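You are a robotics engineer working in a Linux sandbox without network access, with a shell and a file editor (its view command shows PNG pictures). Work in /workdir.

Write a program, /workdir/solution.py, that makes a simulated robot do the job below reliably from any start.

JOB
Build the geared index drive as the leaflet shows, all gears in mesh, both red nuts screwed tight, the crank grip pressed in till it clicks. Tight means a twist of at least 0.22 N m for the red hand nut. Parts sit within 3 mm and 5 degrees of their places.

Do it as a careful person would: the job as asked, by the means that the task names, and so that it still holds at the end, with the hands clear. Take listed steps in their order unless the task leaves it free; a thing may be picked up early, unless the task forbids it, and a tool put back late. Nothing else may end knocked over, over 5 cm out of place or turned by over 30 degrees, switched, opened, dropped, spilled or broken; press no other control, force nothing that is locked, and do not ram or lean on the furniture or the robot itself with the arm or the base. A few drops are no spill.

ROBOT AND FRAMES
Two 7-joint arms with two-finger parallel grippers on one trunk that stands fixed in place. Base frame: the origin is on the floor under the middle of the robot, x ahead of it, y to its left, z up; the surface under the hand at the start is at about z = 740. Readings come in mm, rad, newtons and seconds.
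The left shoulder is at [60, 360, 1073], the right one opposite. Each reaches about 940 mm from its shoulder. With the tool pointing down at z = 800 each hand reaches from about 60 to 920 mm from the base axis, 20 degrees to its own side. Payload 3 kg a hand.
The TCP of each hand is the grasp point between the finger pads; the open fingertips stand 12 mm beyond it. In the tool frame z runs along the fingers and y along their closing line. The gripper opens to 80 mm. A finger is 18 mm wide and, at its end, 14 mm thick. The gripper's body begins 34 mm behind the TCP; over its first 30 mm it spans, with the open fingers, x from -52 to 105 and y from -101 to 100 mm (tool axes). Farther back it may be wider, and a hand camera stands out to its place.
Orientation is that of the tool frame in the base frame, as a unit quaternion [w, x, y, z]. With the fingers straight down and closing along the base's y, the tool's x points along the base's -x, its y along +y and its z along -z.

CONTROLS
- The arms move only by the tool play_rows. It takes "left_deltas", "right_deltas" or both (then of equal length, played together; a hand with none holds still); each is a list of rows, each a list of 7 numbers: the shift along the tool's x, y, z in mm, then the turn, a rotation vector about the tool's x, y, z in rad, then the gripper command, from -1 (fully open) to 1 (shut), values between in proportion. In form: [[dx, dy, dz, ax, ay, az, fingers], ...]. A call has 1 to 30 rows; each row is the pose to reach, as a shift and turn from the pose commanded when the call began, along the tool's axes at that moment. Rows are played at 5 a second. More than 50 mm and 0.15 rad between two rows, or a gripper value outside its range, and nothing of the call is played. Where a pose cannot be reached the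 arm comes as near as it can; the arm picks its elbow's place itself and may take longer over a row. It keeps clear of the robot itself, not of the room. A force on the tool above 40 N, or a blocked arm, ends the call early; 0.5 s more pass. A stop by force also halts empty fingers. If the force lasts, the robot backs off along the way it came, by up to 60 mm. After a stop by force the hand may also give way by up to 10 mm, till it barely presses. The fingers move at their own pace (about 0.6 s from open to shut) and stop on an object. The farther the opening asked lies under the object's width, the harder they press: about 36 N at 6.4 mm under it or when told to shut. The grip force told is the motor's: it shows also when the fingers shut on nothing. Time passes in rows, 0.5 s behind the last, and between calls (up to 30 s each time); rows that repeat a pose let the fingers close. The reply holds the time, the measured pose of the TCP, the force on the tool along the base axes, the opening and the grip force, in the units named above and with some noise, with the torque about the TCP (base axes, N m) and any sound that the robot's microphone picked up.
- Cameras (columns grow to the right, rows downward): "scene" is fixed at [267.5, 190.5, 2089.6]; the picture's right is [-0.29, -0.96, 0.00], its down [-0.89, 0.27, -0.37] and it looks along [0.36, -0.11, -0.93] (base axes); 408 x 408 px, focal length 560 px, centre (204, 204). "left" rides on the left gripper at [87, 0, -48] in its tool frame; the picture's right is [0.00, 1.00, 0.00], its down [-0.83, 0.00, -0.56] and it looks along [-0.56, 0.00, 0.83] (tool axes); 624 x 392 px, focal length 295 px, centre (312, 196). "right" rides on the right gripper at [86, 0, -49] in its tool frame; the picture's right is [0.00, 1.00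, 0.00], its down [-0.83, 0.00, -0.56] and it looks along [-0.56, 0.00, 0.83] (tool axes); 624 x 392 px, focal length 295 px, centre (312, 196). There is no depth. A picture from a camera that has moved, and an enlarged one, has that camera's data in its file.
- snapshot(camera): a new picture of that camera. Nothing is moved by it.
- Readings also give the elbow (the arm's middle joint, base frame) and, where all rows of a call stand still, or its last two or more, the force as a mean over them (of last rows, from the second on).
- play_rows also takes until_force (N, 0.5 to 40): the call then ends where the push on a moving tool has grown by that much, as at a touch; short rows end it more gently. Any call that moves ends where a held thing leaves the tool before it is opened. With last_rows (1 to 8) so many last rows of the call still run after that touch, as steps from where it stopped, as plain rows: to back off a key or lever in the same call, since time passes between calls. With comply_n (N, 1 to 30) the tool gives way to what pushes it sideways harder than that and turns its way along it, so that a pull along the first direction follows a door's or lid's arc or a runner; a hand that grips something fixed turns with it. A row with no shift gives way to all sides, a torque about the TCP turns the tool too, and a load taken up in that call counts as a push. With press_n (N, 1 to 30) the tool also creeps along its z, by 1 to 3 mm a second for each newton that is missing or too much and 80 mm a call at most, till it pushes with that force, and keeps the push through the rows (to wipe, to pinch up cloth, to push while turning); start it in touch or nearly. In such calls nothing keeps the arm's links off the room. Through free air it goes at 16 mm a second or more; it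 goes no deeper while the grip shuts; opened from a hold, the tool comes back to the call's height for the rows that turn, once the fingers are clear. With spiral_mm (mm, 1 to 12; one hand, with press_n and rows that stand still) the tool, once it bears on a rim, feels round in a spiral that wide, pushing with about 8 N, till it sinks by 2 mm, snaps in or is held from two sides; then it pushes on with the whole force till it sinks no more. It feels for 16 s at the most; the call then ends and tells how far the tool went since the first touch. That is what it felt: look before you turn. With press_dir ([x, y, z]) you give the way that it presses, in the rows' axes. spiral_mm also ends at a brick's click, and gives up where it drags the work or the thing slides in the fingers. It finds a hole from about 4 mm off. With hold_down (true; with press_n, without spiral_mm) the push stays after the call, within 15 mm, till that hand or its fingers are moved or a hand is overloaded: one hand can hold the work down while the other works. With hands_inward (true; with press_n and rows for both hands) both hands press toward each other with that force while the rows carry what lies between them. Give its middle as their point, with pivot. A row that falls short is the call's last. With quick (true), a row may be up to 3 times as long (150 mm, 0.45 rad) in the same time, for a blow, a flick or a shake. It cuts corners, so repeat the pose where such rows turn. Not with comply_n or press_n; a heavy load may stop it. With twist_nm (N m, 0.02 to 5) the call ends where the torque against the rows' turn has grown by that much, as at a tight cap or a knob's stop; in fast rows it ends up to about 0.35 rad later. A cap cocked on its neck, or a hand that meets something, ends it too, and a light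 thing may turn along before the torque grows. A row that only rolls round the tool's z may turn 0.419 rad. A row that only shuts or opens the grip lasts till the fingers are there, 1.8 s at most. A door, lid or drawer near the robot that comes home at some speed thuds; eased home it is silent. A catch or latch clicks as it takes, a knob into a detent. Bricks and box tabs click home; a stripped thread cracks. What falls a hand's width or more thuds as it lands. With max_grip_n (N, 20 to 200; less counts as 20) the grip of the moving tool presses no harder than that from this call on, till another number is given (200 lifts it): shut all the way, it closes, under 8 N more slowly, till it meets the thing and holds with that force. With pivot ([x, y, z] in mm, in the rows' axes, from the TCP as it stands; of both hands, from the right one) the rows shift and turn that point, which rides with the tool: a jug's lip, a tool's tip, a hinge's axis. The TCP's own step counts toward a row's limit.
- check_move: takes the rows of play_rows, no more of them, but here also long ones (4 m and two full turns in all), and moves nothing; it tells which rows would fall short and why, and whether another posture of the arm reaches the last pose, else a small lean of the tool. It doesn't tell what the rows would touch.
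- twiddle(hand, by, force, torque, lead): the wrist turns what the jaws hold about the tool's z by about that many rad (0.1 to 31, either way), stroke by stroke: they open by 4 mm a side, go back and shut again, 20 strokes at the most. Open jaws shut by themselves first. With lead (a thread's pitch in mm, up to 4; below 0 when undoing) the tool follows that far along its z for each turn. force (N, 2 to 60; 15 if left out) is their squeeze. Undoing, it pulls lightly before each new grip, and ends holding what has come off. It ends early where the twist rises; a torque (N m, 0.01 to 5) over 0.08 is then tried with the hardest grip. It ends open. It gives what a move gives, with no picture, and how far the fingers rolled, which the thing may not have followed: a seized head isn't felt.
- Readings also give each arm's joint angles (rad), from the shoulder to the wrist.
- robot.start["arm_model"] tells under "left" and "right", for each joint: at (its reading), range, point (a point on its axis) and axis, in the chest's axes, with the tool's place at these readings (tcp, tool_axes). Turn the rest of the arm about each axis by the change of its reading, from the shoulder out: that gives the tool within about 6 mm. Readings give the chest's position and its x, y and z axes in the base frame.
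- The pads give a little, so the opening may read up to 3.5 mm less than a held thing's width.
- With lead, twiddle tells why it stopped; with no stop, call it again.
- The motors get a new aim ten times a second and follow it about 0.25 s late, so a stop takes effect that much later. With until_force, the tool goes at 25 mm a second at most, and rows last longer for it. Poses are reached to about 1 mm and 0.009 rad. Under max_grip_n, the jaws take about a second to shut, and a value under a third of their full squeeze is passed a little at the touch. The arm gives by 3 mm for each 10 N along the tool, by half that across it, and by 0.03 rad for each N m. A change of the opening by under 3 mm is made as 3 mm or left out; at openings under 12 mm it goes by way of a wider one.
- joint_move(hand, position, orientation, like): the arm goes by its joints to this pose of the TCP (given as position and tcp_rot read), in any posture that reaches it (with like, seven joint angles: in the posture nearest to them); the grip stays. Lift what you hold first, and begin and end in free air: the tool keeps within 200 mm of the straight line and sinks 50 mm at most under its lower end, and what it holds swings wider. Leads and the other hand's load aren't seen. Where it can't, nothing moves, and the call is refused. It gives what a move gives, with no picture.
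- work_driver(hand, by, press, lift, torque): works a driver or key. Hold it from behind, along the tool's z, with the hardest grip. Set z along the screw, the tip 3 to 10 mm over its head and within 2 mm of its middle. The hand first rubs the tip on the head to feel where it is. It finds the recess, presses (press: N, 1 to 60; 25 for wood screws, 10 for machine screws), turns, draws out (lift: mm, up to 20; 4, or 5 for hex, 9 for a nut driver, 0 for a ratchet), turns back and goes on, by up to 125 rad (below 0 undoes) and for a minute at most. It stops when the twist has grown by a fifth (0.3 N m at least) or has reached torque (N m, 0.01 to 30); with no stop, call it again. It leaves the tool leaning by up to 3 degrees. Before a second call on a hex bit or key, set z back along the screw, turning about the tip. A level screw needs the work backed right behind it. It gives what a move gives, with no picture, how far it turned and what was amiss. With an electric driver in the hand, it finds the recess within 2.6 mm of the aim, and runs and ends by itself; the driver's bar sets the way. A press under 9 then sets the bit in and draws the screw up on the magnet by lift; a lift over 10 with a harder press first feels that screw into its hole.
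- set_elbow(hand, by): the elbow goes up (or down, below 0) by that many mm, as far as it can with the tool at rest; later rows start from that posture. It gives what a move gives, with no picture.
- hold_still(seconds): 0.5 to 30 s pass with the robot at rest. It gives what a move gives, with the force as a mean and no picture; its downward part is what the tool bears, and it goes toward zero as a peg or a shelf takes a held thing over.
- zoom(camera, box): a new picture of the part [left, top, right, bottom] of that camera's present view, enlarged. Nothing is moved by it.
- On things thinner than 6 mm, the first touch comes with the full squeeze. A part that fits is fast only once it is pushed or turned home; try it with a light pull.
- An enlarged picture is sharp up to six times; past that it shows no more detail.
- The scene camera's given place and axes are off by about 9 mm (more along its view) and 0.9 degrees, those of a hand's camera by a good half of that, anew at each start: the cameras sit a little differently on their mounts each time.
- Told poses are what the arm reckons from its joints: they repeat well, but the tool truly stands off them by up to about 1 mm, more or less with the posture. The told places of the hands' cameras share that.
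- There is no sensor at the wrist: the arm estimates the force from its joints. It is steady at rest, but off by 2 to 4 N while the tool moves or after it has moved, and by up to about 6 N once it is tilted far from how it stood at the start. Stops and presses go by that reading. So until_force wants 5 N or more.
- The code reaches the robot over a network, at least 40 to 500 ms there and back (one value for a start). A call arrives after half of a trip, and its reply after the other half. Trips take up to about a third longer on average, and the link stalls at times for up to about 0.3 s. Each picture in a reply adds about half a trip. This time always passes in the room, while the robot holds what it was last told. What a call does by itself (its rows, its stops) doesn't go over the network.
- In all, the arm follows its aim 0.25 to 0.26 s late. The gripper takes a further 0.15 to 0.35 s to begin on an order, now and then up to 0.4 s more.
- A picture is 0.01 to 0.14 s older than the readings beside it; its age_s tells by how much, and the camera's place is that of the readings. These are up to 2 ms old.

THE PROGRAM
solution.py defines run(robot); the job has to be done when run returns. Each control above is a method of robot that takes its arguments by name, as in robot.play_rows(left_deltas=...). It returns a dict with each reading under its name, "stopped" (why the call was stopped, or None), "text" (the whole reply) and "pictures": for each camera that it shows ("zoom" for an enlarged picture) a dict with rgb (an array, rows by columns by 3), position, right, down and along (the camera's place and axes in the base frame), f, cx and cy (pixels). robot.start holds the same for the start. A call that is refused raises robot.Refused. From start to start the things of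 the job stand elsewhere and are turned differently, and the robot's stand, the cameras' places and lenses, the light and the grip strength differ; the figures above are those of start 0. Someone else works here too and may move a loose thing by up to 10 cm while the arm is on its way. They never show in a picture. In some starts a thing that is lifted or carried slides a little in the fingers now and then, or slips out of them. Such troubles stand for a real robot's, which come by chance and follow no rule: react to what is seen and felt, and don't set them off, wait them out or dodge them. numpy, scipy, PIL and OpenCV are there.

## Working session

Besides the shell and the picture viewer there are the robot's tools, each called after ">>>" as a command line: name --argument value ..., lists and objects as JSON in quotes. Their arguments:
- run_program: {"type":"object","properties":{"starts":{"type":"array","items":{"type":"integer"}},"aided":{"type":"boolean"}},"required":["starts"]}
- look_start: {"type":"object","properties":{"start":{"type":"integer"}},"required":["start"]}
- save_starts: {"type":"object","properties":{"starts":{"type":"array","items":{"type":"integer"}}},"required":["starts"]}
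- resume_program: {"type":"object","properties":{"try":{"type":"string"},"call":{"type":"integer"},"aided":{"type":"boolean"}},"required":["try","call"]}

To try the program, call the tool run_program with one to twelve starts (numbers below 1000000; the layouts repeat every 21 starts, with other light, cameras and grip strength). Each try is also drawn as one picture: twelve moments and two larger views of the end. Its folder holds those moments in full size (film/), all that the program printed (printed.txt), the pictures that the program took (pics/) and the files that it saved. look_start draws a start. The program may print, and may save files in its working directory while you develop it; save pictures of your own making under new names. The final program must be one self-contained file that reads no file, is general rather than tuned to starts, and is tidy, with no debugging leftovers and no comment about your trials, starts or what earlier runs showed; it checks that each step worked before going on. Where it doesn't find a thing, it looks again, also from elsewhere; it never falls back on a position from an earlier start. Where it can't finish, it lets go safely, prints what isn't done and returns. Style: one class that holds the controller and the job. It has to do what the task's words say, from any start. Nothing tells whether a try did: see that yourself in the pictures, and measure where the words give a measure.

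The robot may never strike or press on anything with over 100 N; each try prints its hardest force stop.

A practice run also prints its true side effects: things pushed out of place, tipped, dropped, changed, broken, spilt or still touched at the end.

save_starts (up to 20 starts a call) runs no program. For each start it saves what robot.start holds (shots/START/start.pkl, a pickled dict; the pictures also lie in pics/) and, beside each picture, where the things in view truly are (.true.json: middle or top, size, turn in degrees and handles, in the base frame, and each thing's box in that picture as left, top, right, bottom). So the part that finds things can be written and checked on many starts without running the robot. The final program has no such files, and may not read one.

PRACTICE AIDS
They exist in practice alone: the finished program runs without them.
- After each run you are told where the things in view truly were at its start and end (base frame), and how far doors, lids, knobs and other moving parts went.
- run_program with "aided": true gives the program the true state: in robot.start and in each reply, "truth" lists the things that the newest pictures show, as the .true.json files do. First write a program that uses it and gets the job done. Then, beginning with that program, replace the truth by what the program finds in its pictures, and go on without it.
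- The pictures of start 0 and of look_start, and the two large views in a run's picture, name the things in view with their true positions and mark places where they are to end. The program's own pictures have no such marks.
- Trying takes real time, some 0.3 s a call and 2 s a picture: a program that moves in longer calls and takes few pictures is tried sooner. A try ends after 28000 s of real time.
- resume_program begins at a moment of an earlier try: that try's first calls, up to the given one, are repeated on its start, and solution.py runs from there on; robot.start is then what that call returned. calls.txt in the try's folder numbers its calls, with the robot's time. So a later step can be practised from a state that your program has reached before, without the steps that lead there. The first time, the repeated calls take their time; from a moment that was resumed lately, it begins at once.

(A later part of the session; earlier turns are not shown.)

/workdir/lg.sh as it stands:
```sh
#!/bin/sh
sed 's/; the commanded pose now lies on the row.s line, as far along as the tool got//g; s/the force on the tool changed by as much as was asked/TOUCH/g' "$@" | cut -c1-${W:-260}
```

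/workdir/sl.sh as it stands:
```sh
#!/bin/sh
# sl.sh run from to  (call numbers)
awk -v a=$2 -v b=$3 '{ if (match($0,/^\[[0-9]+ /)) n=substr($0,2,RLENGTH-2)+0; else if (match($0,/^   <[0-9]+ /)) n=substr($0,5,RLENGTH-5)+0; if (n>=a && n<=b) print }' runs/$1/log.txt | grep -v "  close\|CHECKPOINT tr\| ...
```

View /tmp/m.png

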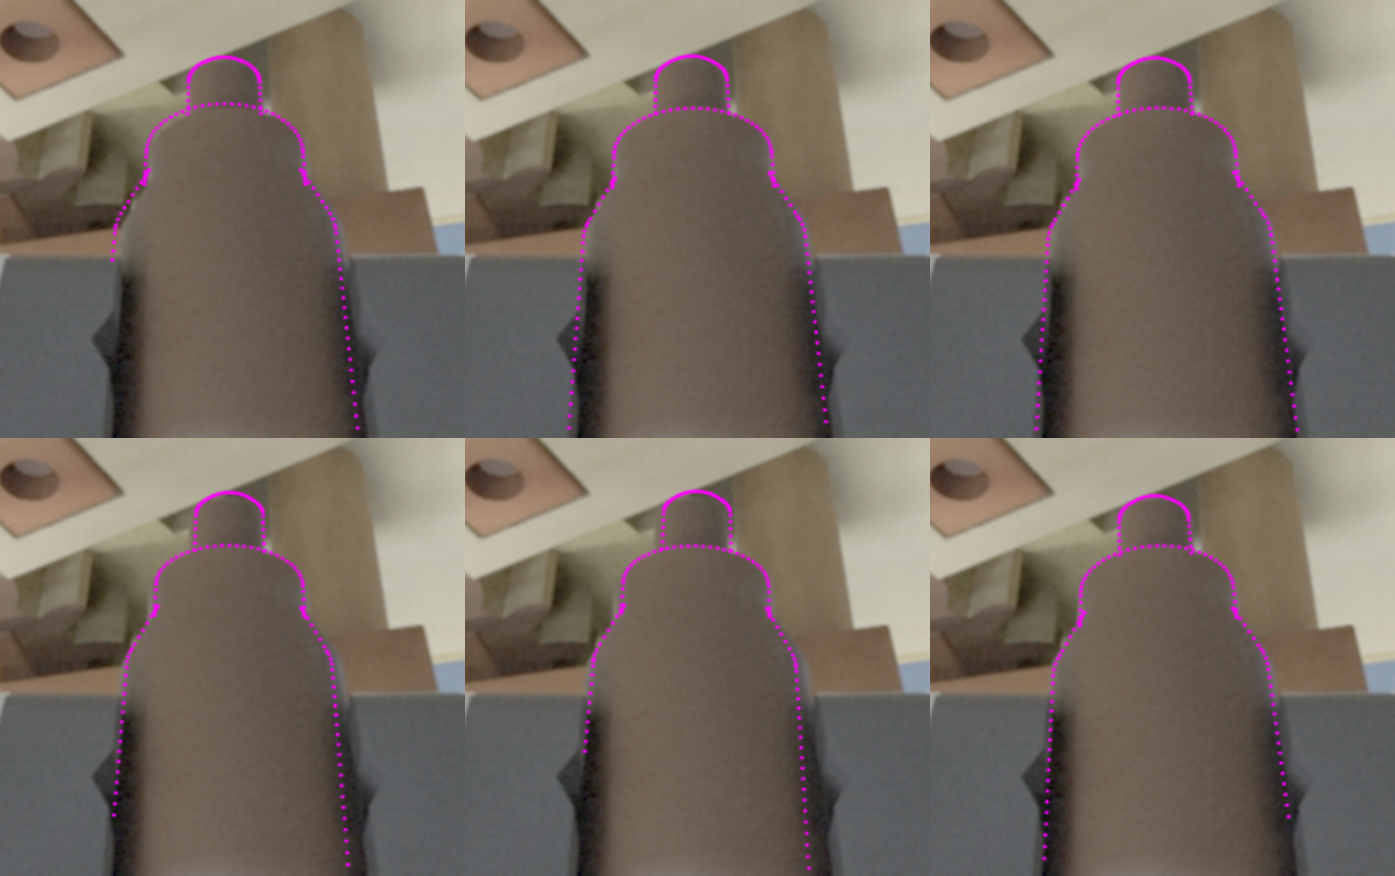

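```bash
cd /workdir && ./sl.sh 026_start108 70 110 | cut -c1-200 | head -30; echo ...; ./sl.sh 026_start108 425 900 | cut -c1-230 | grep -v "tumbled\|checked" | head -120
```

```text
[76 126s]  leaflet [[989.0, 378.0], [928.0, 328.0], [928.0, 278.0], [928.0, 228.0], [928.0, 178.0], [929.0, 128.0], [929.0, 78.0], [929.0, 28.0], [929.0, -22.0], [929.0, -72.0]] bench (514, -582, 688,
[76 126s]  CHECKPOINT ck00 real 440s
[76 126s]  direct white spacer 9.54 left 0 <588.1 352.4 763.1 yaw 165.0 lean 180.0>
[79 160s] o001 relocate white spacer 0.94 <586.8 354.2 749.7 yaw -0.4 lean 0.0>
[84 166s]  gripped 3.33 21.30 28.80 [-0.5, -0.1, 1.8]
[90 178s] o002 base 0.86 0.89 <730.1 70.4 758.1 yaw -90.4 lean 0.1>
[93 181s] o003 hold white spacer 0.82 <750.6 115.2 827.2 yaw -15.2 lean 0.4> moved [-0.12  0.18  0.12] [0.16 0.35 0.  ] width 21.30
[97 185s]  lined up [ 0.62 -0.64 54.93] [ 0.43  0.16 -0.2 ] short 8
   <99 play_rows> stopped in row 3 (left hand): TOUCH []
[99 188s]  lowered [ 0.32 -0.34 51.33] [0.1, -0.3, 0.2] [0.09, 0.0, 0.04]
   <100 play_rows> stopped in row 3 (left hand): it sank and bears again, or is held from two sides; the commanded pose is now the measured one ['the left tool went since the first touch: [-2.1, 0.6, 
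[100 196s]  eased 0 [-1.58  0.16  3.93] <748.4 115.2 775.7 yaw 149.0 lean 179.4> [0.9, -1.9, 0.1]
[104 200s] o004 fitted white spacer 0.89 <748.8 115.7 758.8 yaw -16.1 lean 0.0> local <-45.3 18.4 0.8 yaw 74.3 lean 0.0> 1
[104 200s]  CHECKPOINT ck01 real 517s
[104 200s]  direct white spacer 6.43 left 0 <594.9 293.3 763.1 yaw 180.0 lean 180.0>
[107 204s] o005 relocate white spacer 0.94 <593.9 294.6 749.7 yaw -0.4 lean 0.0>
...
   <425 play_rows> stopped in row 7 (left hand): TOUCH []
[426 792s]  dragged <844.0 297.6 765.8 yaw 17.2 lean 167.6> [2.1, -7.1, 10.3]
[429 796s] o052 relocate bridge 0.30 <844.6 282.8 740.6 yaw -72.7 lean 0.0>
[438 812s]  slide left <851.7 281.8 766.1 yaw 17.4 lean 168.0> to <835.7 300.0 740.5 yaw -72.6 lean 0.0>
[442 851s] o054 relocate bridge 0.88 <845.6 280.2 740.4 yaw -72.7 lean 0.0>
   <444 play_rows> stopped in row 7 (left hand): TOUCH []
[445 861s]  dragged <842.9 299.9 765.9 yaw 17.4 lean 167.7> [3.3, -6.3, 9.4]
[448 864s] o055 relocate bridge 0.27 <838.5 301.2 740.6 yaw -72.7 lean 0.0>
[457 881s]  slide left <850.8 284.1 766.1 yaw 17.4 lean 168.0> to <834.8 302.3 740.5 yaw -72.6 lean 0.0>
[461 919s] o057 relocate bridge 0.88 <844.7 282.4 740.5 yaw -72.7 lean 0.0>
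   <463 play_rows> stopped in row 7 (left hand): TOUCH []
[464 929s]  dragged <842.5 302.0 766.1 yaw 17.3 lean 167.6> [2.2, -5.9, 9.1]
[467 933s] o058 relocate bridge 0.25 <837.7 289.2 740.5 yaw -72.7 lean 0.0>
[476 949s]  slide left <850.2 284.7 766.1 yaw 17.4 lean 168.0> to <834.1 302.9 740.5 yaw -72.6 lean 0.0>
[480 988s] o060 relocate bridge 0.87 <844.0 283.0 740.3 yaw -72.7 lean 0.0>
   <482 play_rows> stopped in row 7 (left hand): TOUCH []
[483 998s]  dragged <842.3 303.2 765.9 yaw 17.4 lean 167.6> [1.4, -5.9, 10.2]
[486 1001s] o061 relocate bridge 0.40 <841.4 291.2 740.5 yaw -72.7 lean 0.0>
[495 1018s]  direct bridge 20.45 left 0 <843.9 282.9 754.7 yaw 107.3 lean 180.0>
[498 1054s] o063 relocate bridge 0.80 <844.4 283.7 740.4 yaw -72.6 lean 0.0>
[503 1059s]  gripped 3.48 27.30 28.80 [-0.3, -0.4, 1.4]
[510 1073s] o064 base 0.86 0.74 <730.2 69.9 758.7 yaw -90.4 lean 0.0>
[514 1078s] o065 hold bridge 0.56 <751.1 66.1 850.6 yaw -90.9 lean 0.4> moved [-0.47  0.49  0.76] [-0.01  0.29  0.15] width 27.30
[518 1084s]  lined up [-0.31 -0.02 28.81] [-0.23 -0.07  0.03] short 0
[520 1089s]  lowered [ 0.29 -0.42 -0.69] [0.8, -3.0, 4.1] [0.45, 0.21, 0.12]
[524 1093s] o066 fitted bridge 0.91 <750.1 66.7 803.0 yaw -90.4 lean 0.0> local <3.1 20.1 44.3 yaw -0.0 lean 0.0> 1
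[524 1093s]  CHECKPOINT ck10 real 1559s
[524 1093s]  ferry nut 29.81 29.81 right -34 <860.3 -95.8 759.1 yaw -33.3 lean 146.0>
[529 1105s] o067 relocate nut 0.01 <861.6 -97.3 740.1 yaw 26.8 lean 0.0>
!! Trouble: the nut isn't where it was seen
[541 1129s]  ferry nut 116.89 52.89 right -134 <868.5 -191.1 760.9 yaw -36.6 lean 134.6>
[545 1148s] o070 relocate nut 0.65 <871.1 -193.2 764.4 yaw 143.3 lean 179.5>
[550 1154s]  gripped 3.05 30.20 28.60 [-1.1, -0.8, -0.1]
[551 1156s]  rest <577.2 93.4 762.0 yaw 60.9 lean 102.0>
   <552 play_rows> stopped in row 19 (right hand): the held thing left the tool; the commanded pose is now the measured one []
!! Trouble: the nut slipped out of the fingers
[590 1226s]  ferry nut 99.85 39.85 right 90 <816.8 -145.1 762.2 yaw -131.1 lean 159.9>
[593 1242s] o073 relocate nut 0.78 <826.3 -150.0 755.8 yaw -131.0 lean 91.8>
[598 1248s]  gripped 2.46 18.90 29.00 [1.4, 0.1, 0.3]
[599 1250s]  rest <581.4 82.7 759.0 yaw -135.1 lean 90.3>
[604 1267s] o074 hold nut 0.63 <577.7 78.6 783.1 yaw -133.3 lean 90.3> moved [ 4.9  -0.06 -2.51] [  0.32 -44.17   0.9 ] width 18.90
!! Trouble: the nut has shifted in the fingers
[605 1273s]  rest <578.0 79.2 758.8 yaw -135.0 lean 90.2>
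[609 1285s] o075 hold nut 0.62 <579.3 81.2 780.8 yaw -137.5 lean 90.9> moved [-2.3   0.27  1.12] [-0.63 50.65  1.95] width 18.90
!! Trouble: the nut has shifted in the fingers
[610 1291s]  rest <579.4 81.0 759.4 yaw -137.1 lean 91.2>
[614 1302s] o076 hold nut 0.57 <579.7 82.1 781.4 yaw -138.8 lean 91.7> moved [-0.68  0.1   0.37] [-2.17 58.72  1.37] width 18.90
!! Trouble: the nut has shifted in the fingers
[633 1342s]  rest <579.8 81.6 759.4 yaw -138.6 lean 91.6>
[640 1367s] o077 hold nut 0.62 <580.4 81.2 780.8 yaw -153.3 lean 91.5> moved [-0.13 -0.   -0.02] [-2.41 58.58  1.51] width 18.90
!! Trouble: the nut has shifted in the fingers
[641 1372s]  rest <579.9 81.6 759.2 yaw -154.4 lean 91.6>
[645 1384s] o078 hold nut 0.60 <579.7 81.0 781.6 yaw 98.1 lean 92.1> moved [ 1.1  -0.05 -0.46] [-0.21  6.85  0.26] width 18.90
[660 1412s]  ferry nut 29.22 24.56 right 46 <561.6 95.1 760.3 yaw -46.1 lean 135.8>
[665 1435s] o081 relocate nut 0.70 <576.3 80.0 755.0 yaw 45.9 lean 90.7>
[670 1442s]  gripped 3.53 34.60 28.80 [-1.4, -0.5, 0.2]
[671 1443s]  rest <575.3 90.0 743.0 yaw -104.6 lean 14.0>
[675 1449s] o082 hold nut 0.66 <575.1 89.7 764.1 yaw -109.0 lean 13.2> moved [1.08 0.43 0.01] [ 2.57 -0.75  3.16] width 34.60
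[690 1477s]  ferry nut 113.30 51.96 left -126 <569.4 85.5 761.9 yaw 28.5 lean 127.6>
[694 1500s] o085 relocate nut 0.72 <573.3 89.0 763.6 yaw -104.3 lean 179.1>
[699 1507s]  gripped 2.74 30.20 28.90 [-0.3, -0.2, 1.4]
[700 1508s]  rest <575.8 88.8 759.9 yaw 27.5 lean 94.0>
[706 1525s] o086 hold nut 0.64 <574.6 90.1 777.2 yaw 33.8 lean 85.8> moved [3.64 0.23 3.96] [11.07 -8.08 -7.08] width 30.20
[720 1548s]  ferry nut 29.31 24.64 right 46 <570.7 85.3 760.1 yaw -56.5 lean 136.2>
[724 1571s] o089 relocate nut 0.65 <582.6 67.7 754.9 yaw -145.3 lean 90.3>
[729 1577s]  gripped 3.03 34.60 28.60 [-0.6, -0.9, -0.2]
[730 1579s]  rest <575.3 90.1 743.0 yaw 75.4 lean 14.0>
[733 1585s] o090 hold nut 0.71 <574.6 89.8 765.0 yaw 74.8 lean 13.7> moved [1.09 0.49 0.09] [ 0.47 -0.3   0.5 ] width 34.60
[748 1610s]  direct nut 1.15 left 0 <574.8 87.3 756.8 yaw 130.6 lean 180.0>
[751 1627s] o093 relocate nut 0.75 <575.5 87.5 739.8 yaw 10.4 lean 0.0>
[756 1634s]  gripped 3.13 30.20 29.00 [-0.7, -2.5, 3.1]
[762 1644s] o094 base 0.85 0.77 <729.2 70.5 758.2 yaw -90.4 lean 0.0>
[765 1647s] o095 hold nut 0.72 <751.3 182.1 845.4 yaw 29.0 lean 0.8> moved [-0.88  0.51  2.15] [0.01 0.52 0.68] width 30.20
[769 1651s]  lined up [ 0.24 -0.11 18.03] [-0.15 -0.27  0.  ] short 0
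   <771 play_rows> stopped in row 5 (left hand): TOUCH []
[771 1654s]  lowered [ 0.14 -0.31  7.03] [-1.5, -0.2, 4.3] [0.17, -0.03, -0.04]
   <778 twiddle> None ['fingers rolled: 19.199', 'strokes: 7']
[778 1729s]  twiddled <749.2 182.8 838.6 yaw -51.1 lean 179.3> 7.40 47.50 [0.8, -1.7, 0.1] [0.11, 0.13, 0.08]
   <779 twiddle> None ['fingers rolled: 15.708', 'strokes: 6']
[779 1792s]  twiddled <749.2 182.7 839.0 yaw -51.4 lean 178.9> 7.80 47.50 [0.4, -1.6, 2.1] [0.12, -0.03, 0.03]
   <780 twiddle> the twist at the wrist rose to the torque asked for ['fingers rolled: 2.374', 'strokes: 3', 'stopped: the twist at the wrist rose to the torque asked for']
[780 1818s]  twiddled <749.4 182.5 838.8 yaw 8.1 lean 179.1> 7.60 47.50 [0.3, -1.3, 0.8] [0.2, 0.01, -0.05]
   <781 twiddle> None ['fingers rolled: -2.007', 'strokes: 2']
   <782 twiddle> the twist at the wrist rose to the torque asked for ['fingers rolled: 1.868', 'strokes: 3', 'stopped: the twist at the wrist rose to the torque asked for']
[782 1845s]  twiddled <749.4 182.8 839.2 yaw 64.6 lean 179.3> 8.00 47.50 [0.6, -1.8, -1.3] [0.07, -0.07, -0.06]
   <783 twiddle> None ['fingers rolled: -2.007', 'strokes: 2']
   <784 twiddle> the twist at the wrist rose to the torque asked for ['fingers rolled: 1.937', 'strokes: 3', 'stopped: the twist at the wrist rose to the torque asked for']
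[784 1872s]  twiddled <749.3 182.7 839.1 yaw 124.5 lean 179.2> 7.90 47.50 [1.5, -1.3, 0.5] [0.24, 0.16, -0.02]
   <785 twiddle> None ['fingers rolled: -2.007', 'strokes: 2']
   <786 twiddle> the twist at the wrist rose to the torque asked for ['fingers rolled: 2.007', 'strokes: 3', 'stopped: the twist at the wrist rose to the torque asked for']
[786 1898s]  twiddled <748.3 182.6 838.8 yaw -179.4 lean 179.0> 7.60 47.50 [2.0, -1.7, 0.3] [0.2, 0.19, -0.07]
   <787 twiddle> None ['fingers rolled: -2.007', 'strokes: 3']
   <788 twiddle> the twist at the wrist rose to the torque asked for ['fingers rolled: 1.518', 'strokes: 3', 'stopped: the twist at the wrist rose to the torque asked for']
[788 1933s]  twiddled <749.2 182.7 838.7 yaw -175.8 lean 178.9> 7.50 47.50 [0.5, -1.6, -0.7] [0.29, -0.03, -0.09]
   <789 twiddle> None ['fingers rolled: -2.007', 'strokes: 3']
   <790 twiddle> the twist at the wrist rose to the torque asked for ['fingers rolled: 1.553', 'strokes: 3', 'stopped: the twist at the wrist rose to the torque asked for']
[790 1968s]  twiddled <749.4 183.0 838.1 yaw -177.0 lean 178.8> 6.90 47.50 [-1.2, -0.9, -0.2] [0.26, -0.11, -0.08]
   <791 twiddle> None ['fingers rolled: -2.007', 'strokes: 3']
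!! Trouble: the nut didn't get tight
   <799 twiddle> the twist at the wrist rose to the torque asked for ['fingers rolled: 1.885', 'strokes: 3', 'stopped: the twist at the wrist rose to the torque asked for']
[799 2013s]  twiddled <749.4 183.1 837.5 yaw 127.0 lean 179.9> 6.30 47.50 [0.1, -1.2, -0.3] [0.22, -0.04, -0.09]
   <800 twiddle> None ['fingers rolled: -2.007', 'strokes: 2']
   <801 twiddle> the twist at the wrist rose to the torque asked for ['fingers rolled: 1.99', 'strokes: 3', 'stopped: the twist at the wrist rose to the torque asked for']
[801 2040s]  twiddled <749.1 182.8 837.5 yaw -173.0 lean 179.8> 6.30 47.50 [0.7, -0.2, -0.6] [0.23, 0.14, -0.03]
   <802 twiddle> None ['fingers rolled: -2.007', 'strokes: 3']
   <803 twiddle> the twist at the wrist rose to the torque asked for ['fingers rolled: 1.99', 'strokes: 3', 'stopped: the twist at the wrist rose to the torque asked for']
[803 2074s]  twiddled <750.3 183.1 837.2 yaw -173.2 lean 179.7> 6.00 47.50 [-0.3, -0.9, -0.3] [0.27, -0.1, -0.13]
   <804 twiddle> None ['fingers rolled: -2.007', 'strokes: 3']
   <805 twiddle> the twist at the wrist rose to the torque asked for ['fingers rolled: 1.99', 'strokes: 3', 'stopped: the twist at the wrist rose to the torque asked for']
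[805 2109s]  twiddled <749.2 182.8 837.3 yaw -174.4 lean 179.6> 6.10 47.50 [-0.6, 0.5, 0.1] [0.03, -0.07, -0.04]
   <806 twiddle> None ['fingers rolled: -2.007', 'strokes: 3']
   <807 twiddle> the twist at the wrist rose to the torque asked for ['fingers rolled: 1.99', 'strokes: 3', 'stopped: the twist at the wrist rose to the torque asked for']
[807 2144s]  twiddled <748.9 182.8 837.6 yaw -176.1 lean 179.5> 6.40 47.50 [0.7, -0.1, 0.3] [0.23, 0.07, -0.03]
   <808 twiddle> None ['fingers rolled: -2.007', 'strokes: 3']
   <809 twiddle> the twist at the wrist rose to the torque asked for ['fingers rolled: 1.553', 'strokes: 3', 'stopped: the twist at the wrist rose to the torque asked for']
[809 2179s]  twiddled <748.9 182.7 837.9 yaw -175.6 lean 179.4> 6.70 47.50 [1.5, 0.2, 0.9] [0.05, 0.09, -0.02]
   <810 twiddle> None ['fingers rolled: -2.007', 'strokes: 3']
   <811 twiddle> the twist at the wrist rose to the torque asked for ['fingers rolled: 1.553', 'strokes: 3', 'stopped: the twist at the wrist rose to the torque asked for']
[811 2214s]  twiddled <748.8 182.9 837.6 yaw -176.2 lean 179.2> 6.40 47.50 [0.3, -1.6, 0.3] [0.21, 0.02, -0.02]
   <812 twiddle> None ['fingers rolled: -2.007', 'strokes: 3']
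```

```bash
cd /workdir && for s in 105 106 107 109 110 111 112 113 114; do echo == $s; grep "twiddle\|fitted nut" runs/026_start$s/log.txt | cut -c1-150 | sed 's/the twist at the wrist rose to the torque asked for/TORQUE/g'; done; awk '$1>=771 && $1<=783' runs/026_start108/trace.txt | cut -c1-300;  awk '$1>=750' runs/026_start108/truth.txt | grep -o "^[0-9]* \|red hand nut [^;]*" | tr '\n' ' ' | sed 's/ \([0-9][0-9][0-9]\)  /\n\1 /g'
```

```text
== 105
   <494 twiddle> None ['fingers rolled: 19.199', 'strokes: 7']
[494 965s]  twiddled <750.6 181.9 834.3 yaw -50.6 lean 179.0> 3.14 47.50 [-2.2, -1.6, -0.3] [0.21, -0.13, -0.18]
   <495 twiddle> None ['fingers rolled: 15.708', 'strokes: 6']
[495 1030s]  twiddled <749.6 182.5 831.0 yaw -50.7 lean 179.1> -0.16 47.50 [-0.8, -1.8, 2.1] [0.13, -0.12, -0.27]
   <496 twiddle> TORQUE ['fingers rolled: 2.356', 'strokes: 3', 'stopped: the twist at the wrist rose to 
[496 1057s]  twiddled <749.3 182.5 829.9 yaw 8.3 lean 179.3> -1.26 47.50 [-2.3, 0.0, 1.5] [0.07, -0.33, -0.13]
[500 1060s] o060 fitted nut 0.81 <748.0 182.6 814.8 yaw -172.5 lean 0.0> local <-112.7 17.2 56.7 yaw -82.3 lean 0.0> 1
   <531 twiddle> None ['fingers rolled: 17.802', 'strokes: 7']
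[531 1172s]  twiddled <749.2 -48.6 834.6 yaw 89.7 lean 179.3> 3.11 47.50 [-0.1, 1.3, 0.8] [-0.09, -0.17, -0.01]
   <532 twiddle> None ['fingers rolled: 15.708', 'strokes: 6']
[532 1236s]  twiddled <748.9 -49.4 831.5 yaw 89.5 lean 179.2> 0.01 47.50 [-0.1, 1.7, 0.5] [-0.21, -0.12, 0.07]
   <533 twiddle> TORQUE ['fingers rolled: 4.555', 'strokes: 4', 'stopped: the twist at the wrist rose to 
[533 1272s]  twiddled <749.2 -49.3 831.0 yaw -119.8 lean 178.7> -0.49 47.50 [-0.4, 1.5, 0.1] [-0.15, -0.1, 0.04]
[537 1276s] o064 fitted nut 0.82 <748.8 -48.2 814.5 yaw 61.1 lean 0.0> local <118.3 19.4 56.0 yaw 151.1 lean 0.0> 1
== 106
   <518 twiddle> None ['fingers rolled: 19.199', 'strokes: 7']
[518 1115s]  twiddled <749.7 182.0 833.8 yaw -50.7 lean 179.1> 1.95 47.50 [-0.1, 0.3, -0.9] [-0.12, -0.01, 0.02]
   <519 twiddle> None ['fingers rolled: 15.708', 'strokes: 6']
[519 1181s]  twiddled <750.0 181.8 830.0 yaw -51.0 lean 179.2> -1.85 47.50 [0.7, 1.4, 1.4] [-0.12, 0.07, 0.02]
   <520 twiddle> TORQUE ['fingers rolled: 2.356', 'strokes: 3', 'stopped: the twist at the wrist rose to 
[520 1208s]  twiddled <750.0 181.6 829.2 yaw 8.8 lean 179.5> -2.65 47.50 [-1.3, 1.3, -0.5] [-0.25, 0.02, 0.03]
[524 1212s] o064 fitted nut 0.76 <749.0 181.3 814.9 yaw -171.4 lean 0.0> local <-111.5 18.6 56.0 yaw -81.5 lean 0.0> 1
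   <680 twiddle> None ['fingers rolled: 17.802', 'strokes: 7']
[680 1657s]  twiddled <750.0 -48.9 836.5 yaw 89.5 lean 179.2> 5.14 47.50 [0.9, 0.6, 0.6] [-0.08, 0.17, 0.05]
   <681 twiddle> None ['fingers rolled: 15.708', 'strokes: 6']
[681 1722s]  twiddled <749.2 -48.2 833.1 yaw 89.2 lean 179.5> 1.74 47.50 [0.0, 0.0, 0.7] [0.18, -0.04, 0.14]
   <682 twiddle> TORQUE ['fingers rolled: 4.538', 'strokes: 4', 'stopped: the twist at the wrist rose to 
[682 1759s]  twiddled <749.4 -49.8 832.8 yaw -115.8 lean 179.9> 1.44 47.50 [1.2, 0.6, 0.6] [-0.03, 0.09, 0.1]
[686 1764s] o084 fitted nut 0.78 <749.4 -48.5 814.4 yaw 64.1 lean 0.0> local <117.4 20.5 56.0 yaw 154.2 lean 0.0> 1
== 107
   <437 twiddle> None ['fingers rolled: 19.199', 'strokes: 7']
[437 815s]  twiddled <748.9 181.4 834.5 yaw -50.6 lean 179.0> 0.88 47.60 [1.5, -0.8, -0.3] [0.07, 0.18, 0.01]
   <438 twiddle> None ['fingers rolled: 15.708', 'strokes: 6']
[438 880s]  twiddled <749.6 182.1 833.4 yaw -50.9 lean 179.2> -0.22 47.60 [0.1, -0.2, -0.5] [-0.05, -0.08, 0.0]
   <439 twiddle> TORQUE ['fingers rolled: 2.356', 'strokes: 3', 'stopped: the twist at the wrist rose to 
[439 906s]  twiddled <749.8 182.0 832.5 yaw 8.1 lean 179.2> -1.12 47.60 [1.1, -0.7, -0.8] [0.02, 0.04, -0.04]
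[443 910s] o053 fitted nut 0.79 <748.6 181.3 814.7 yaw -172.3 lean 0.0> local <-111.7 20.9 54.0 yaw -82.3 lean 0.0> 1
[448 919s] o054 fitted nut 0.85 <749.6 181.6 815.3 yaw -172.0 lean 0.0> local <-112.0 21.9 54.6 yaw -82.0 lean 0.0> 1
   <562 twiddle> None ['fingers rolled: 17.802', 'strokes: 7']
[562 1212s]  twiddled <749.6 -48.4 836.7 yaw 89.2 lean 179.4> 4.41 47.60 [-1.0, 0.3, -1.3] [-0.11, -0.07, 0.01]
   <563 twiddle> None ['fingers rolled: 15.708', 'strokes: 6']
[563 1278s]  twiddled <748.4 -49.0 834.8 yaw 88.7 lean 179.6> 2.51 47.60 [-0.1, -0.9, 0.0] [0.09, 0.01, 0.1]
   <564 twiddle> TORQUE ['fingers rolled: 4.363', 'strokes: 4', 'stopped: the twist at the wrist rose to 
[564 1314s]  twiddled <749.2 -49.5 834.3 yaw -115.1 lean 179.3> 2.01 47.60 [-0.2, 0.3, 0.3] [-0.08, -0.04, 0.02]
[568 1318s] o069 fitted nut 0.78 <749.4 -48.8 815.0 yaw 64.5 lean 0.0> local <118.0 20.5 55.7 yaw 154.7 lean 0.0> 1
== 109
   <447 twiddle> None ['fingers rolled: 19.199', 'strokes: 7']
[447 818s]  twiddled <749.4 182.4 835.3 yaw -51.3 lean 179.0> 3.51 47.60 [1.0, 3.2, -0.3] [-0.43, 0.09, 0.17]
   <448 twiddle> None ['fingers rolled: 15.708', 'strokes: 6']
[448 881s]  twiddled <749.2 182.2 832.6 yaw -51.7 lean 179.5> 0.81 47.60 [0.8, 1.8, -1.8] [-0.3, 0.1, 0.15]
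   <449 twiddle> TORQUE ['fingers rolled: 2.356', 'strokes: 3', 'stopped: the twist at the wrist rose to 
[449 907s]  twiddled <748.9 182.1 831.6 yaw 4.9 lean 179.5> -0.19 47.60 [1.0, 1.6, -1.5] [-0.25, 0.05, 0.0]
[453 911s] o054 fitted nut 0.78 <748.2 181.6 814.5 yaw -175.9 lean 0.0> local <-112.6 17.3 55.7 yaw -85.6 lean 0.0> 1
   <484 twiddle> None ['fingers rolled: 17.802', 'strokes: 7']
[484 1022s]  twiddled <749.1 -48.9 835.0 yaw 89.0 lean 179.2> 3.84 47.60 [0.6, 0.8, -1.8] [-0.05, 0.04, 0.13]
   <485 twiddle> None ['fingers rolled: 15.708', 'strokes: 6']
[485 1085s]  twiddled <748.9 -49.9 831.4 yaw 88.5 lean 178.9> 0.24 47.60 [-0.2, 1.4, -1.2] [0.0, 0.01, -0.03]
   <486 twiddle> TORQUE ['fingers rolled: 4.538', 'strokes: 4', 'stopped: the twist at the wrist rose to 
[486 1121s]  twiddled <748.8 -49.0 830.2 yaw -116.1 lean 178.6> -0.96 47.60 [0.0, 1.4, -1.2] [-0.15, -0.02, 0.09]
[490 1124s] o058 fitted nut 0.80 <748.7 -48.6 814.2 yaw 63.3 lean 0.0> local <118.3 19.1 56.1 yaw 153.4 lean 0.0> 1
== 110
   <426 twiddle> None ['fingers rolled: 19.199', 'strokes: 7']
[426 750s]  twiddled <749.1 181.0 834.7 yaw -50.4 lean 179.1> 2.97 47.50 [-0.1, -0.7, -0.6] [0.03, -0.13, -0.04]
   <427 twiddle> None ['fingers rolled: 15.708', 'strokes: 6']
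[427 816s]  twiddled <749.4 180.7 831.7 yaw -50.9 lean 179.3> -0.03 47.50 [-1.1, -1.0, -1.6] [0.15, -0.19, 0.04]
   <428 twiddle> TORQUE ['fingers rolled: 2.356', 'strokes: 3', 'stopped: the twist at the wrist rose to 
[428 842s]  twiddled <749.3 181.2 831.3 yaw 8.1 lean 179.2> -0.43 47.50 [0.5, 0.4, -0.7] [0.01, -0.07, 0.11]
[432 845s] o052 fitted nut 0.80 <749.0 180.6 814.9 yaw -172.2 lean 0.0> local <-111.6 18.7 56.2 yaw -82.2 lean 0.0> 1
   <481 twiddle> None ['fingers rolled: 17.802', 'strokes: 7']
[481 986s]  twiddled <749.1 -49.8 834.2 yaw 89.9 lean 179.3> 2.83 47.50 [0.5, 0.7, 0.0] [0.03, 0.15, 0.04]
   <482 twiddle> None ['fingers rolled: 15.708', 'strokes: 6']
[482 1051s]  twiddled <748.1 -49.6 832.0 yaw 89.0 lean 179.2> 0.63 47.50 [-1.1, -0.4, 0.2] [0.09, 0.0, -0.02]
   <483 twiddle> TORQUE ['fingers rolled: 4.52', 'strokes: 4', 'stopped: the twist at the wrist rose to t
[483 1088s]  twiddled <749.1 -50.3 831.1 yaw -115.2 lean 179.1> -0.27 47.50 [-1.2, 0.8, 0.8] [0.15, -0.02, 0.1]
[487 1092s] o058 fitted nut 0.81 <749.8 -49.2 814.6 yaw 64.4 lean 0.0> local <118.0 20.1 56.2 yaw 154.5 lean 0.0> 1
== 111
   <458 twiddle> None ['fingers rolled: 19.199', 'strokes: 7']
[458 1005s]  twiddled <748.9 183.0 835.3 yaw -51.2 lean 179.2> 4.54 47.40 [0.0, -1.5, 1.4] [0.07, 0.09, 0.12]
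   <459 twiddle> None ['fingers rolled: 15.708', 'strokes: 6']
[459 1068s]  twiddled <749.1 182.0 831.9 yaw -51.9 lean 179.3> 1.14 47.40 [-0.1, -0.6, 1.1] [-0.01, 0.03, 0.03]
   <460 twiddle> TORQUE ['fingers rolled: 2.356', 'strokes: 3', 'stopped: the twist at the wrist rose to 
[460 1093s]  twiddled <749.0 182.5 831.0 yaw 7.8 lean 179.4> 0.24 47.40 [-0.8, -0.2, 1.3] [0.17, 0.08, 0.04]
[464 1099s] o054 fitted nut 0.79 <748.3 182.8 814.5 yaw -172.7 lean 0.0> local <-111.9 18.1 56.7 yaw -82.6 lean 0.0> 1
   <496 twiddle> None ['fingers rolled: 17.802', 'strokes: 7']
[496 1225s]  twiddled <749.1 -48.3 836.0 yaw 89.2 lean 179.8> 4.10 47.40 [-0.8, -0.6, -0.1] [-0.03, -0.14, 0.01]
   <497 twiddle> None ['fingers rolled: 15.708', 'strokes: 6']
[497 1286s]  twiddled <750.0 -47.9 831.8 yaw 88.7 lean 179.1> -0.10 47.40 [-0.7, -0.4, 1.0] [-0.01, -0.13, 0.1]
   <498 twiddle> TORQUE ['fingers rolled: 4.538', 'strokes: 4', 'stopped: the twist at the wrist rose to 
[498 1322s]  twiddled <749.9 -48.9 830.5 yaw -116.0 lean 178.8> -1.40 47.40 [-1.3, 0.6, -0.9] [-0.19, -0.18, 0.01]
[502 1326s] o058 fitted nut 0.82 <750.7 -47.7 814.8 yaw 63.7 lean 0.0> local <118.4 21.7 55.9 yaw 153.8 lean 0.0> 1
== 112
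   <474 twiddle> None ['fingers rolled: 19.199', 'strokes: 7']
[474 890s]  twiddled <748.8 181.9 835.0 yaw -50.3 lean 179.3> 3.67 47.40 [-1.2, -0.8, 0.2] [0.19, -0.08, -0.11]
   <475 twiddle> None ['fingers rolled: 15.708', 'strokes: 6']
[475 954s]  twiddled <749.3 182.1 832.1 yaw -50.4 lean 178.9> 0.77 47.60 [-0.5, -0.4, -0.9] [0.09, 0.05, -0.02]
   <476 twiddle> TORQUE ['fingers rolled: 2.374', 'strokes: 3', 'stopped: the twist at the wrist rose to 
[476 980s]  twiddled <749.4 182.4 831.7 yaw 7.0 lean 179.2> 0.37 47.60 [-1.2, -0.6, 0.4] [0.03, 0.04, 0.07]
[480 984s] o058 fitted nut 0.81 <747.9 182.4 814.9 yaw -173.8 lean 0.0> local <-112.2 18.2 56.6 yaw -83.7 lean 0.0> 1
   <530 twiddle> None ['fingers rolled: 17.802', 'strokes: 7']
[530 1127s]  twiddled <749.0 -49.9 835.0 yaw 89.0 lean 179.2> 3.76 47.60 [-0.2, 0.8, 2.0] [0.03, 0.14, 0.16]
   <531 twiddle> None ['fingers rolled: 15.708', 'strokes: 6']
[531 1191s]  twiddled <748.8 -48.8 832.1 yaw 88.5 lean 179.6> 0.86 47.60 [1.7, 0.3, 2.4] [-0.02, 0.09, 0.28]
   <532 twiddle> TORQUE ['fingers rolled: 4.381', 'strokes: 4', 'stopped: the twist at the wrist rose to 
[532 1227s]  twiddled <748.7 -49.6 831.2 yaw -119.7 lean 179.5> -0.04 47.80 [1.3, 0.6, -0.1] [-0.08, 0.16, 0.05]
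[536 1231s] o064 fitted nut 0.83 <748.6 -48.2 813.8 yaw 61.2 lean 0.0> local <118.2 20.5 55.5 yaw 151.5 lean 0.0> 1
== 113
   <429 twiddle> None ['fingers rolled: 19.199', 'strokes: 7']
[429 791s]  twiddled <749.5 183.5 834.3 yaw -49.9 lean 179.4> 3.22 47.50 [-1.8, -1.0, 0.3] [0.16, -0.22, 0.07]
   <430 twiddle> None ['fingers rolled: 15.708', 'strokes: 6']
[430 856s]  twiddled <749.2 183.0 830.4 yaw -50.4 lean 179.7> -0.68 47.50 [-1.0, -2.0, 0.9] [0.32, 0.03, 0.05]
   <431 twiddle> TORQUE ['fingers rolled: 2.356', 'strokes: 3', 'stopped: the twist at the wrist rose to 
[431 882s]  twiddled <749.2 183.0 830.1 yaw 9.6 lean 179.3> -0.98 47.50 [-1.5, -1.3, -1.3] [0.14, -0.14, -0.07]
[435 886s] o052 fitted nut 0.77 <748.3 183.6 814.4 yaw -170.5 lean 0.0> local <-112.4 17.0 56.3 yaw -80.5 lean 0.0> 1
   <466 twiddle> None ['fingers rolled: 17.802', 'strokes: 7']
[466 1000s]  twiddled <748.6 -45.9 833.9 yaw 89.9 lean 179.3> 2.53 47.50 [-0.4, -1.5, -0.1] [0.2, 0.01, 0.05]
   <467 twiddle> None ['fingers rolled: 15.708', 'strokes: 6']
[467 1064s]  twiddled <749.2 -46.7 830.1 yaw 89.8 lean 179.4> -1.27 47.50 [-1.6, -0.7, 0.8] [0.05, 0.03, 0.16]
   <468 twiddle> TORQUE ['fingers rolled: 4.538', 'strokes: 4', 'stopped: the twist at the wrist rose to 
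[468 1101s]  twiddled <748.9 -46.3 828.8 yaw -116.3 lean 179.4> -2.57 47.50 [-0.8, -0.7, -0.2] [0.24, 0.06, 0.06]
[472 1105s] o056 fitted nut 0.81 <749.4 -45.5 814.6 yaw 63.4 lean 0.0> local <118.1 19.7 56.2 yaw 153.2 lean 0.0> 1
== 114
   <470 twiddle> None ['fingers rolled: 19.199', 'strokes: 7']
[470 916s]  twiddled <749.3 180.1 833.4 yaw -49.5 lean 178.8> 2.42 47.50 [-0.5, -1.8, -0.4] [0.34, -0.01, 0.12]
   <471 twiddle> None ['fingers rolled: 15.708', 'strokes: 6']
[471 980s]  twiddled <749.6 180.9 829.9 yaw -49.8 lean 179.4> -1.08 47.50 [0.7, -0.8, -2.0] [0.15, 0.09, 0.22]
   <472 twiddle> TORQUE ['fingers rolled: 2.356', 'strokes: 3', 'stopped: the twist at the wrist rose to 
[472 1007s]  twiddled <749.2 181.2 829.4 yaw 5.3 lean 179.3> -1.58 47.50 [2.6, -0.3, -0.5] [0.17, 0.25, 0.32]
[476 1010s] o056 fitted nut 0.74 <748.4 180.7 813.7 yaw -175.3 lean 0.0> local <-112.8 18.7 55.7 yaw -85.6 lean 0.0> 1
   <507 twiddle> None ['fingers rolled: 17.802', 'strokes: 7']
[507 1126s]  twiddled <749.3 -48.4 834.5 yaw 88.9 lean 179.1> 2.81 47.50 [-0.5, -1.3, -0.1] [0.27, 0.03, -0.01]
   <508 twiddle> None ['fingers rolled: 15.708', 'strokes: 6']
[508 1192s]  twiddled <748.1 -49.3 831.2 yaw 88.4 lean 179.1> -0.49 47.50 [0.4, -0.9, 1.1] [0.15, 0.07, 0.05]
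   <509 twiddle> TORQUE ['fingers rolled: 4.538', 'strokes: 4', 'stopped: the twist at the wrist rose to 
[509 1229s]  twiddled <749.3 -48.6 830.0 yaw -116.7 lean 178.9> -1.69 47.50 [0.0, -1.3, 1.3] [0.22, 0.01, 0.07]
[513 1233s] o060 fitted nut 0.77 <749.4 -48.9 814.2 yaw 62.8 lean 0.0> local <118.3 20.5 55.5 yaw 152.7 lean 0.0> 1
771 play_rows left 1654.2 [749.3, 182.1, 839.5] F [-1.5, -0.2, 4.3] M [0.17, -0.03, -0.04] w 30.5 28.9 q [0.22, 0.78, 0.04, 1.52, -0.033, 0.834, -0.25] (6, [0.17, 0.01, 13.13, -0.0, -0.0, -0.0, 1.0]) {'until_force': 9} stopped in row 5 (left hand): the force on the tool changed by as much
772 play_rows left 1655.5 [749.2, 182.9, 839.2] F [0.3, -2.7, 1.5] M [0.35, -0.02, -0.1] w 40.5 0.0 q [0.216, 0.777, 0.04, 1.527, -0.031, 0.826, -0.253] (1, [0.0, 0.0, 0.0, 0.0, 0.0, 0.0, -0.01]) {} 
773 play_rows left 1657.0 [749.1, 182.9, 874.1] F [1.2, -1.1, -0.4] M [0.11, 0.12, -0.15] w 40.5 0.1 q [0.215, 0.717, 0.044, 1.532, -0.03, 0.878, -0.253] (4, [-0.46, -0.09, -35.0, -0.0, 0.0, -0.0, -0.01]) {} 
774 play_rows left 1659.0 [750.7, 182.3, 873.4] F [-0.8, -1.7, 0.5] M [0.13, -0.1, -0.02] w 46.4 0.0 q [0.216, 0.733, 0.044, 1.504, -0.035, 0.906, -0.265] (5, [-1.09, -0.07, 0.88, -0.0, 0.01, 0.01, -0.15]) {} 
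775 play_rows left 1660.4 [749.8, 182.8, 856.2] F [0.2, -3.1, 0.0] M [0.43, 0.08, 0.05] w 46.4 0.0 q [0.216, 0.757, 0.044, 1.51, -0.037, 0.876, -0.264] (4, [0.59, -0.33, 17.17, 0.0, 0.0, 0.0, -0.15]) {'until_force': 9} 
776 play_rows left 1661.4 [749.5, 182.2, 845.6] F [0.8, -1.0, 0.7] M [0.14, 0.09, -0.08] w 46.4 0.1 q [0.216, 0.775, 0.044, 1.51, -0.037, 0.86, -0.262] (2, [-0.44, -0.31, 9.97, 0.0, -0.0, -0.0, -0.15]) {'until_force': 9} 
777 play_rows left 1662.4 [750.3, 181.9, 838.7] F [-0.2, -1.8, 2.1] M [0.12, -0.02, -0.11] w 46.4 0.0 q [0.216, 0.789, 0.044, 1.504, -0.038, 0.852, -0.262] (2, [-0.39, 0.35, 7.37, -0.0, 0.0, 0.0, -0.15]) {'until_force': 9} 
778 twiddle left 1728.9 [749.2, 182.8, 838.6] F [0.8, -1.7, 0.1] M [0.11, 0.13, 0.08] w 47.5 0.1 q [-0.267, 0.922, 0.668, 1.494, -0.649, 0.942, -3.442]  {'hand': 'left', 'by': 31, 'force': 15, 'torque': 0.35, 'lead': 1.25} 
779 twiddle left 1792.0 [749.2, 182.7, 839.0] F [0.4, -1.6, 2.1] M [0.12, -0.03, 0.03] w 47.5 0.1 q [-0.283, 0.934, 0.688, 1.487, -0.649, 0.953, -3.454]  {'hand': 'left', 'by': 31, 'force': 15, 'torque': 0.35, 'lead': 1.25} 
780 twiddle left 1817.8 [749.4, 182.5, 838.8] F [0.3, -1.3, 0.8] M [0.2, 0.01, -0.05] w 47.5 0.0 q [-0.161, 0.867, 0.518, 1.497, -0.48, 0.904, -2.494]  {'hand': 'left', 'by': 31, 'force': 15, 'torque': 0.35, 'lead': 1.25} the twist at the wrist rose to the torque asked for
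781 twiddle left 1829.0 [749.3, 182.6, 838.9] F [1.0, -0.1, 0.4] M [0.03, 0.09, -0.07] w 47.5 0.0 q [0.117, 0.789, 0.162, 1.518, -0.138, 0.838, -0.667]  {'hand': 'left', 'by': -2, 'force': 15, 'torque': 0.7, 'lead': -1.25} 
782 twiddle left 1845.0 [749.4, 182.8, 839.2] F [0.6, -1.8, -1.3] M [0.07, -0.07, -0.06] w 47.5 0.1 q [-0.031, 0.819, 0.349, 1.51, -0.318, 0.864, -1.593]  {'hand': 'left', 'by': 31, 'force': 15, 'torque': 0.35, 'lead': 1.25} the twist at the wrist rose to the torque asked for
783 twiddle left 1856.3 [749.0, 182.8, 839.2] F [1.9, -0.8, -1.0] M [0.25, 0.17, -0.07] w 47.5 0.0 q [0.262, 0.778, -0.014, 1.524, 0.026, 0.833, 0.216]  {'hand': 'left', 'by': -2, 'force': 15, 'torque': 0.7, 'lead': -1.25} 
751  red hand nut [575.0, 87.0, 749.0] y131 t0 red hand nut [781.0, -158.0, 749.0] y-91 t0
761 red hand nut [750.0, 182.0, 858.0] y150 t0 red hand nut [781.0, -158.0, 749.0] y-91 t0
762 red hand nut [750.0, 182.0, 858.0] y150 t0 red hand nut [781.0, -158.0, 749.0] y-91 t0
765 red hand nut [750.0, 182.0, 855.0] y150 t0 red hand nut [781.0, -158.0, 749.0] y-91 t0
820 red hand nut [749.0, 183.0, 825.0] y-122 t0 red hand nut [781.0, -158.0, 749.0] y-91 t0
823 red hand nut [749.0, 183.0, 825.0] y-122 t0 red hand nut [781.0, -158.0, 749.0] y-91 t0
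826 red hand nut [749.0, 183.0, 825.0] y-122 t0 red hand nut [781.0, -158.0, 749.0] y-91 t0
829 red hand nut [749.0, 183.0, 825.0] y-122 t0 red hand nut [781.0, -158.0, 749.0] y-91 t0
832 red hand nut [749.0, 183.0, 825.0] y-122 t0 red hand nut [781.0, -158.0, 749.0] y-91 t0
836 red hand nut [749.0, 183.0, 825.0] y-122 t0 red hand nut [781.0, -158.0, 749.0] y-91 t0
839 red hand nut [749.0, 183.0, 825.0] y-122 t0 red hand nut [781.0, -158.0, 749.0] y-91 t0
842 red hand nut [749.0, 183.0, 825.0] y-122 t0 red hand nut [781.0, -158.0, 749.0] y-91 t0 
```

```bash
cd /workdir && awk '$1>=520 && $1<=750' runs/026_start108/truth.txt | grep -o "^[0-9]* \|red hand nut [^;]*" | tr '\n' ' ' | sed 's/ \([0-9][0-9][0-9]\)  */\n\1 /g' | sed 's/red hand nut//g; s/\[781.0, -158.0, 749.0\] y-91 t0//' | awk '{k=$0; sub(/^[0-9]+/,"",k); if(k!=p) print; p=k}'; ./sl.sh 026_start108 525 750 | grep "tumbled\|checked" | cut -c1-160; echo; grep -n "tumbled\|checked\|!!\|relocate nut" runs/026_start106/log.txt runs/026_start107/log.txt | cut -c1-190
```

```text
524   [864.0, -97.0, 749.0] y-93 t0  
529  [872.0, -194.0, 749.0] y-97 t0  
558  [819.0, -144.0, 755.0] y-131 t90  
603  [573.0, 88.0, 781.0] y-135 t90  
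608  [573.0, 89.0, 780.0] y-135 t90  
613  [573.0, 89.0, 781.0] y-136 t90  
621  [647.0, -470.0, 996.0] y-180 t90  
639  [574.0, 88.0, 780.0] y-135 t90  
644  [574.0, 89.0, 781.0] y-135 t90  
653  [571.0, 86.0, 755.0] y-135 t90  
674  [577.0, 91.0, 773.0] y133 t13  
683  [575.0, 89.0, 749.0] y136 t0  
705  [582.0, 76.0, 777.0] y-147 t87  
713  [578.0, 74.0, 755.0] y-146 t90  
733  [577.0, 91.0, 774.0] y134 t13  
741  [575.0, 87.0, 749.0] y131 t0  
748  [575.0, 87.0, 749.0] y131 t0   
[540 1129s] o068 tumbled nut 0.69 <871.6 -193.4 764.2 yaw 143.5 lean 179.4> spot [ 871.16 -193.41  750.26]
[541 1129s] o069 checked nut 0.75 <871.8 -193.4 764.3 yaw 143.3 lean 179.4>
[589 1226s] o071 tumbled nut 0.76 <825.8 -149.5 755.5 yaw -129.5 lean 91.0> spot [ 814.12 -146.12  765.76]
[590 1226s] o072 checked nut 0.82 <825.6 -149.5 755.3 yaw -130.4 lean 90.4>
[659 1412s] o079 tumbled nut 0.73 <577.3 79.0 754.4 yaw 46.8 lean 91.4> spot [569.12  83.88 760.76]
[660 1412s] o080 checked nut 0.82 <577.0 79.0 754.5 yaw 44.2 lean 90.2>
[689 1477s] o083 tumbled nut 0.65 <574.8 88.5 764.4 yaw -104.7 lean 179.8> spot [574.5   89.02 750.26]
[690 1477s] o084 checked nut 0.76 <575.3 88.7 764.4 yaw -104.6 lean 178.4>
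[719 1548s] o087 tumbled nut 0.72 <583.5 66.9 754.4 yaw -143.8 lean 90.8> spot [574.12  73.88 760.76]
[720 1548s] o088 checked nut 0.79 <582.9 66.7 754.3 yaw -146.9 lean 89.8>
[747 1610s] o091 tumbled nut 0.68 <575.0 87.2 739.1 yaw 10.5 lean 1.0> spot [574.31  87.6  750.26]
[748 1610s] o092 checked nut 0.86 <574.5 87.3 738.8 yaw 10.6 lean 1.4>

runs/026_start106/log.txt:40:[85 198s] o001 relocate nut 0.07 <815.9 -121.1 741.2 yaw 27.2 lean 0.0>
runs/026_start106/log.txt:42:!! Trouble: the nut isn't where it was seen
runs/026_start106/log.txt:57:[94 218s] o002 tumbled nut 0.68 <855.3 -216.2 764.8 yaw 169.8 lean 179.1> spot [ 855.17 -216.2   750.3 ]
runs/026_start106/log.txt:58:[95 218s] o003 checked nut 0.70 <856.0 -216.5 764.6 yaw 169.0 lean 179.4>
runs/026_start106/log.txt:66:!! Trouble: the white spacer slipped out of the fingers
runs/026_start106/log.txt:81:[118 276s] o005 tumbled white spacer 0.80 <763.8 140.7 769.5 yaw 158.3 lean 89.8> spot [761.83 143.7  780.8 ]
runs/026_start106/log.txt:82:[119 276s] o006 checked white spacer 0.89 <763.8 140.6 770.0 yaw 157.6 lean 90.1>
runs/026_start106/log.txt:104:[146 349s] o009 tumbled white spacer 0.77 <577.4 19.1 740.2 yaw -34.5 lean 3.9> spot [576.59  19.23 744.8 ]
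runs/026_start106/log.txt:105:[147 349s] o010 checked white spacer 0.85 <576.7 19.1 740.9 yaw -33.7 lean 1.2>
runs/026_start106/log.txt:271:[473 965s] o059 relocate nut 0.80 <801.3 -211.7 740.1 yaw 47.8 lean 0.0>
runs/026_start106/log.txt:278:[491 1005s] o061 relocate nut 0.87 <580.1 86.8 740.5 yaw 105.5 lean 0.0>
runs/026_start106/log.txt:302:[530 1230s] o065 relocate nut 0.65 <855.0 -216.5 764.0 yaw 169.6 lean 179.7>
runs/026_start106/log.txt:311:[556 1294s] o067 tumbled nut 0.76 <597.0 79.5 756.3 yaw 86.6 lean 91.7> spot [586.83  78.7  760.85]
runs/026_start106/log.txt:312:[557 1294s] o068 checked nut 0.84 <597.0 79.6 756.5 yaw 87.4 lean 91.0>
runs/026_start106/log.txt:314:[562 1320s] o069 relocate nut 0.63 <595.1 79.6 756.6 yaw 87.7 lean 91.0>
runs/026_start106/log.txt:323:[587 1371s] o071 tumbled nut 0.76 <577.2 88.6 765.7 yaw -103.9 lean 178.8> spot [577.17  88.37 750.35]
runs/026_start106/log.txt:324:[588 1371s] o072 checked nut 0.80 <577.3 88.6 765.4 yaw -104.2 lean 178.8>
runs/026_start106/log.txt:326:[592 1395s] o073 relocate nut 0.75 <576.0 87.9 764.8 yaw -103.7 lean 179.2>
runs/026_start106/log.txt:335:[617 1450s] o075 tumbled nut 0.83 <584.4 68.0 755.5 yaw 29.8 lean 90.5> spot [576.83  73.7  765.85]
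runs/026_start106/log.txt:336:[618 1450s] o076 checked nut 0.83 <584.4 67.9 755.5 yaw 29.5 lean 89.6>
runs/026_start106/log.txt:338:[622 1471s] o077 relocate nut 0.83 <582.6 68.0 755.1 yaw 29.5 lean 88.9>
runs/026_start106/log.txt:347:[647 1525s] o079 tumbled nut 0.71 <576.5 90.5 740.7 yaw -105.2 lean 0.4> spot [576.72  90.08 750.35]
runs/026_start106/log.txt:348:[648 1525s] o080 checked nut 0.85 <576.5 90.4 740.7 yaw -105.3 lean 0.8>
runs/026_start106/log.txt:350:[652 1544s] o081 relocate nut 0.85 <576.2 90.0 739.8 yaw -104.4 lean 0.0>
runs/026_start106/log.txt:406:!! The drive is built.
runs/026_start107/log.txt:122:!! Trouble: the pinion slipped out of the fingers
runs/026_start107/log.txt:133:[233 401s] o023 tumbled pinion 0.88 <603.3 -149.8 740.2 yaw -87.2 lean 0.4> spot [ 603.09 -149.94  746.78]
runs/026_start107/log.txt:134:[234 401s] o024 checked pinion 0.93 <603.2 -149.8 740.6 yaw -87.2 lean 0.2>
runs/026_start107/log.txt:215:[391 678s] o048 relocate nut 0.81 <803.2 -145.8 740.5 yaw 52.2 lean 0.0>
runs/026_start107/log.txt:222:[409 709s] o050 relocate nut 0.79 <573.4 10.4 740.6 yaw 89.5 lean 0.0>
runs/026_start107/log.txt:249:[452 927s] o055 relocate nut 0.82 <717.8 -157.9 740.5 yaw 40.2 lean 0.0>
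runs/026_start107/log.txt:255:!! Trouble: the nut slipped out of the fingers
runs/026_start107/log.txt:260:[470 958s] o056 tumbled nut 0.68 <746.4 -143.0 765.0 yaw -154.2 lean 177.1> spot [ 746.2  -141.58  752.12]
runs/026_start107/log.txt:261:[471 958s] o057 checked nut 0.73 <747.0 -142.6 765.2 yaw -154.5 lean 178.7>
runs/026_start107/log.txt:263:[474 977s] o058 relocate nut 0.65 <747.3 -143.2 765.7 yaw -154.7 lean 178.0>
runs/026_start107/log.txt:272:[500 1033s] o060 tumbled nut 0.72 <596.2 13.3 755.7 yaw 115.9 lean 92.2> spot [587.57   6.1  757.62]
runs/026_start107/log.txt:273:[501 1033s] o061 checked nut 0.82 <596.1 13.4 755.9 yaw 117.9 lean 91.2>
runs/026_start107/log.txt:275:[505 1052s] o062 relocate nut 0.60 <594.9 12.7 756.4 yaw 117.8 lean 91.6>
runs/026_start107/log.txt:284:[529 1090s] o064 tumbled nut 0.62 <571.9 12.2 740.2 yaw -60.6 lean 1.0> spot [571.62  12.54 752.12]
runs/026_start107/log.txt:285:[530 1090s] o065 checked nut 0.83 <572.1 12.1 740.0 yaw -60.8 lean 1.0>
runs/026_start107/log.txt:287:[534 1110s] o066 relocate nut 0.79 <572.4 12.2 740.1 yaw -60.7 lean 0.0>
runs/026_start107/log.txt:348:!! The drive is built.
```

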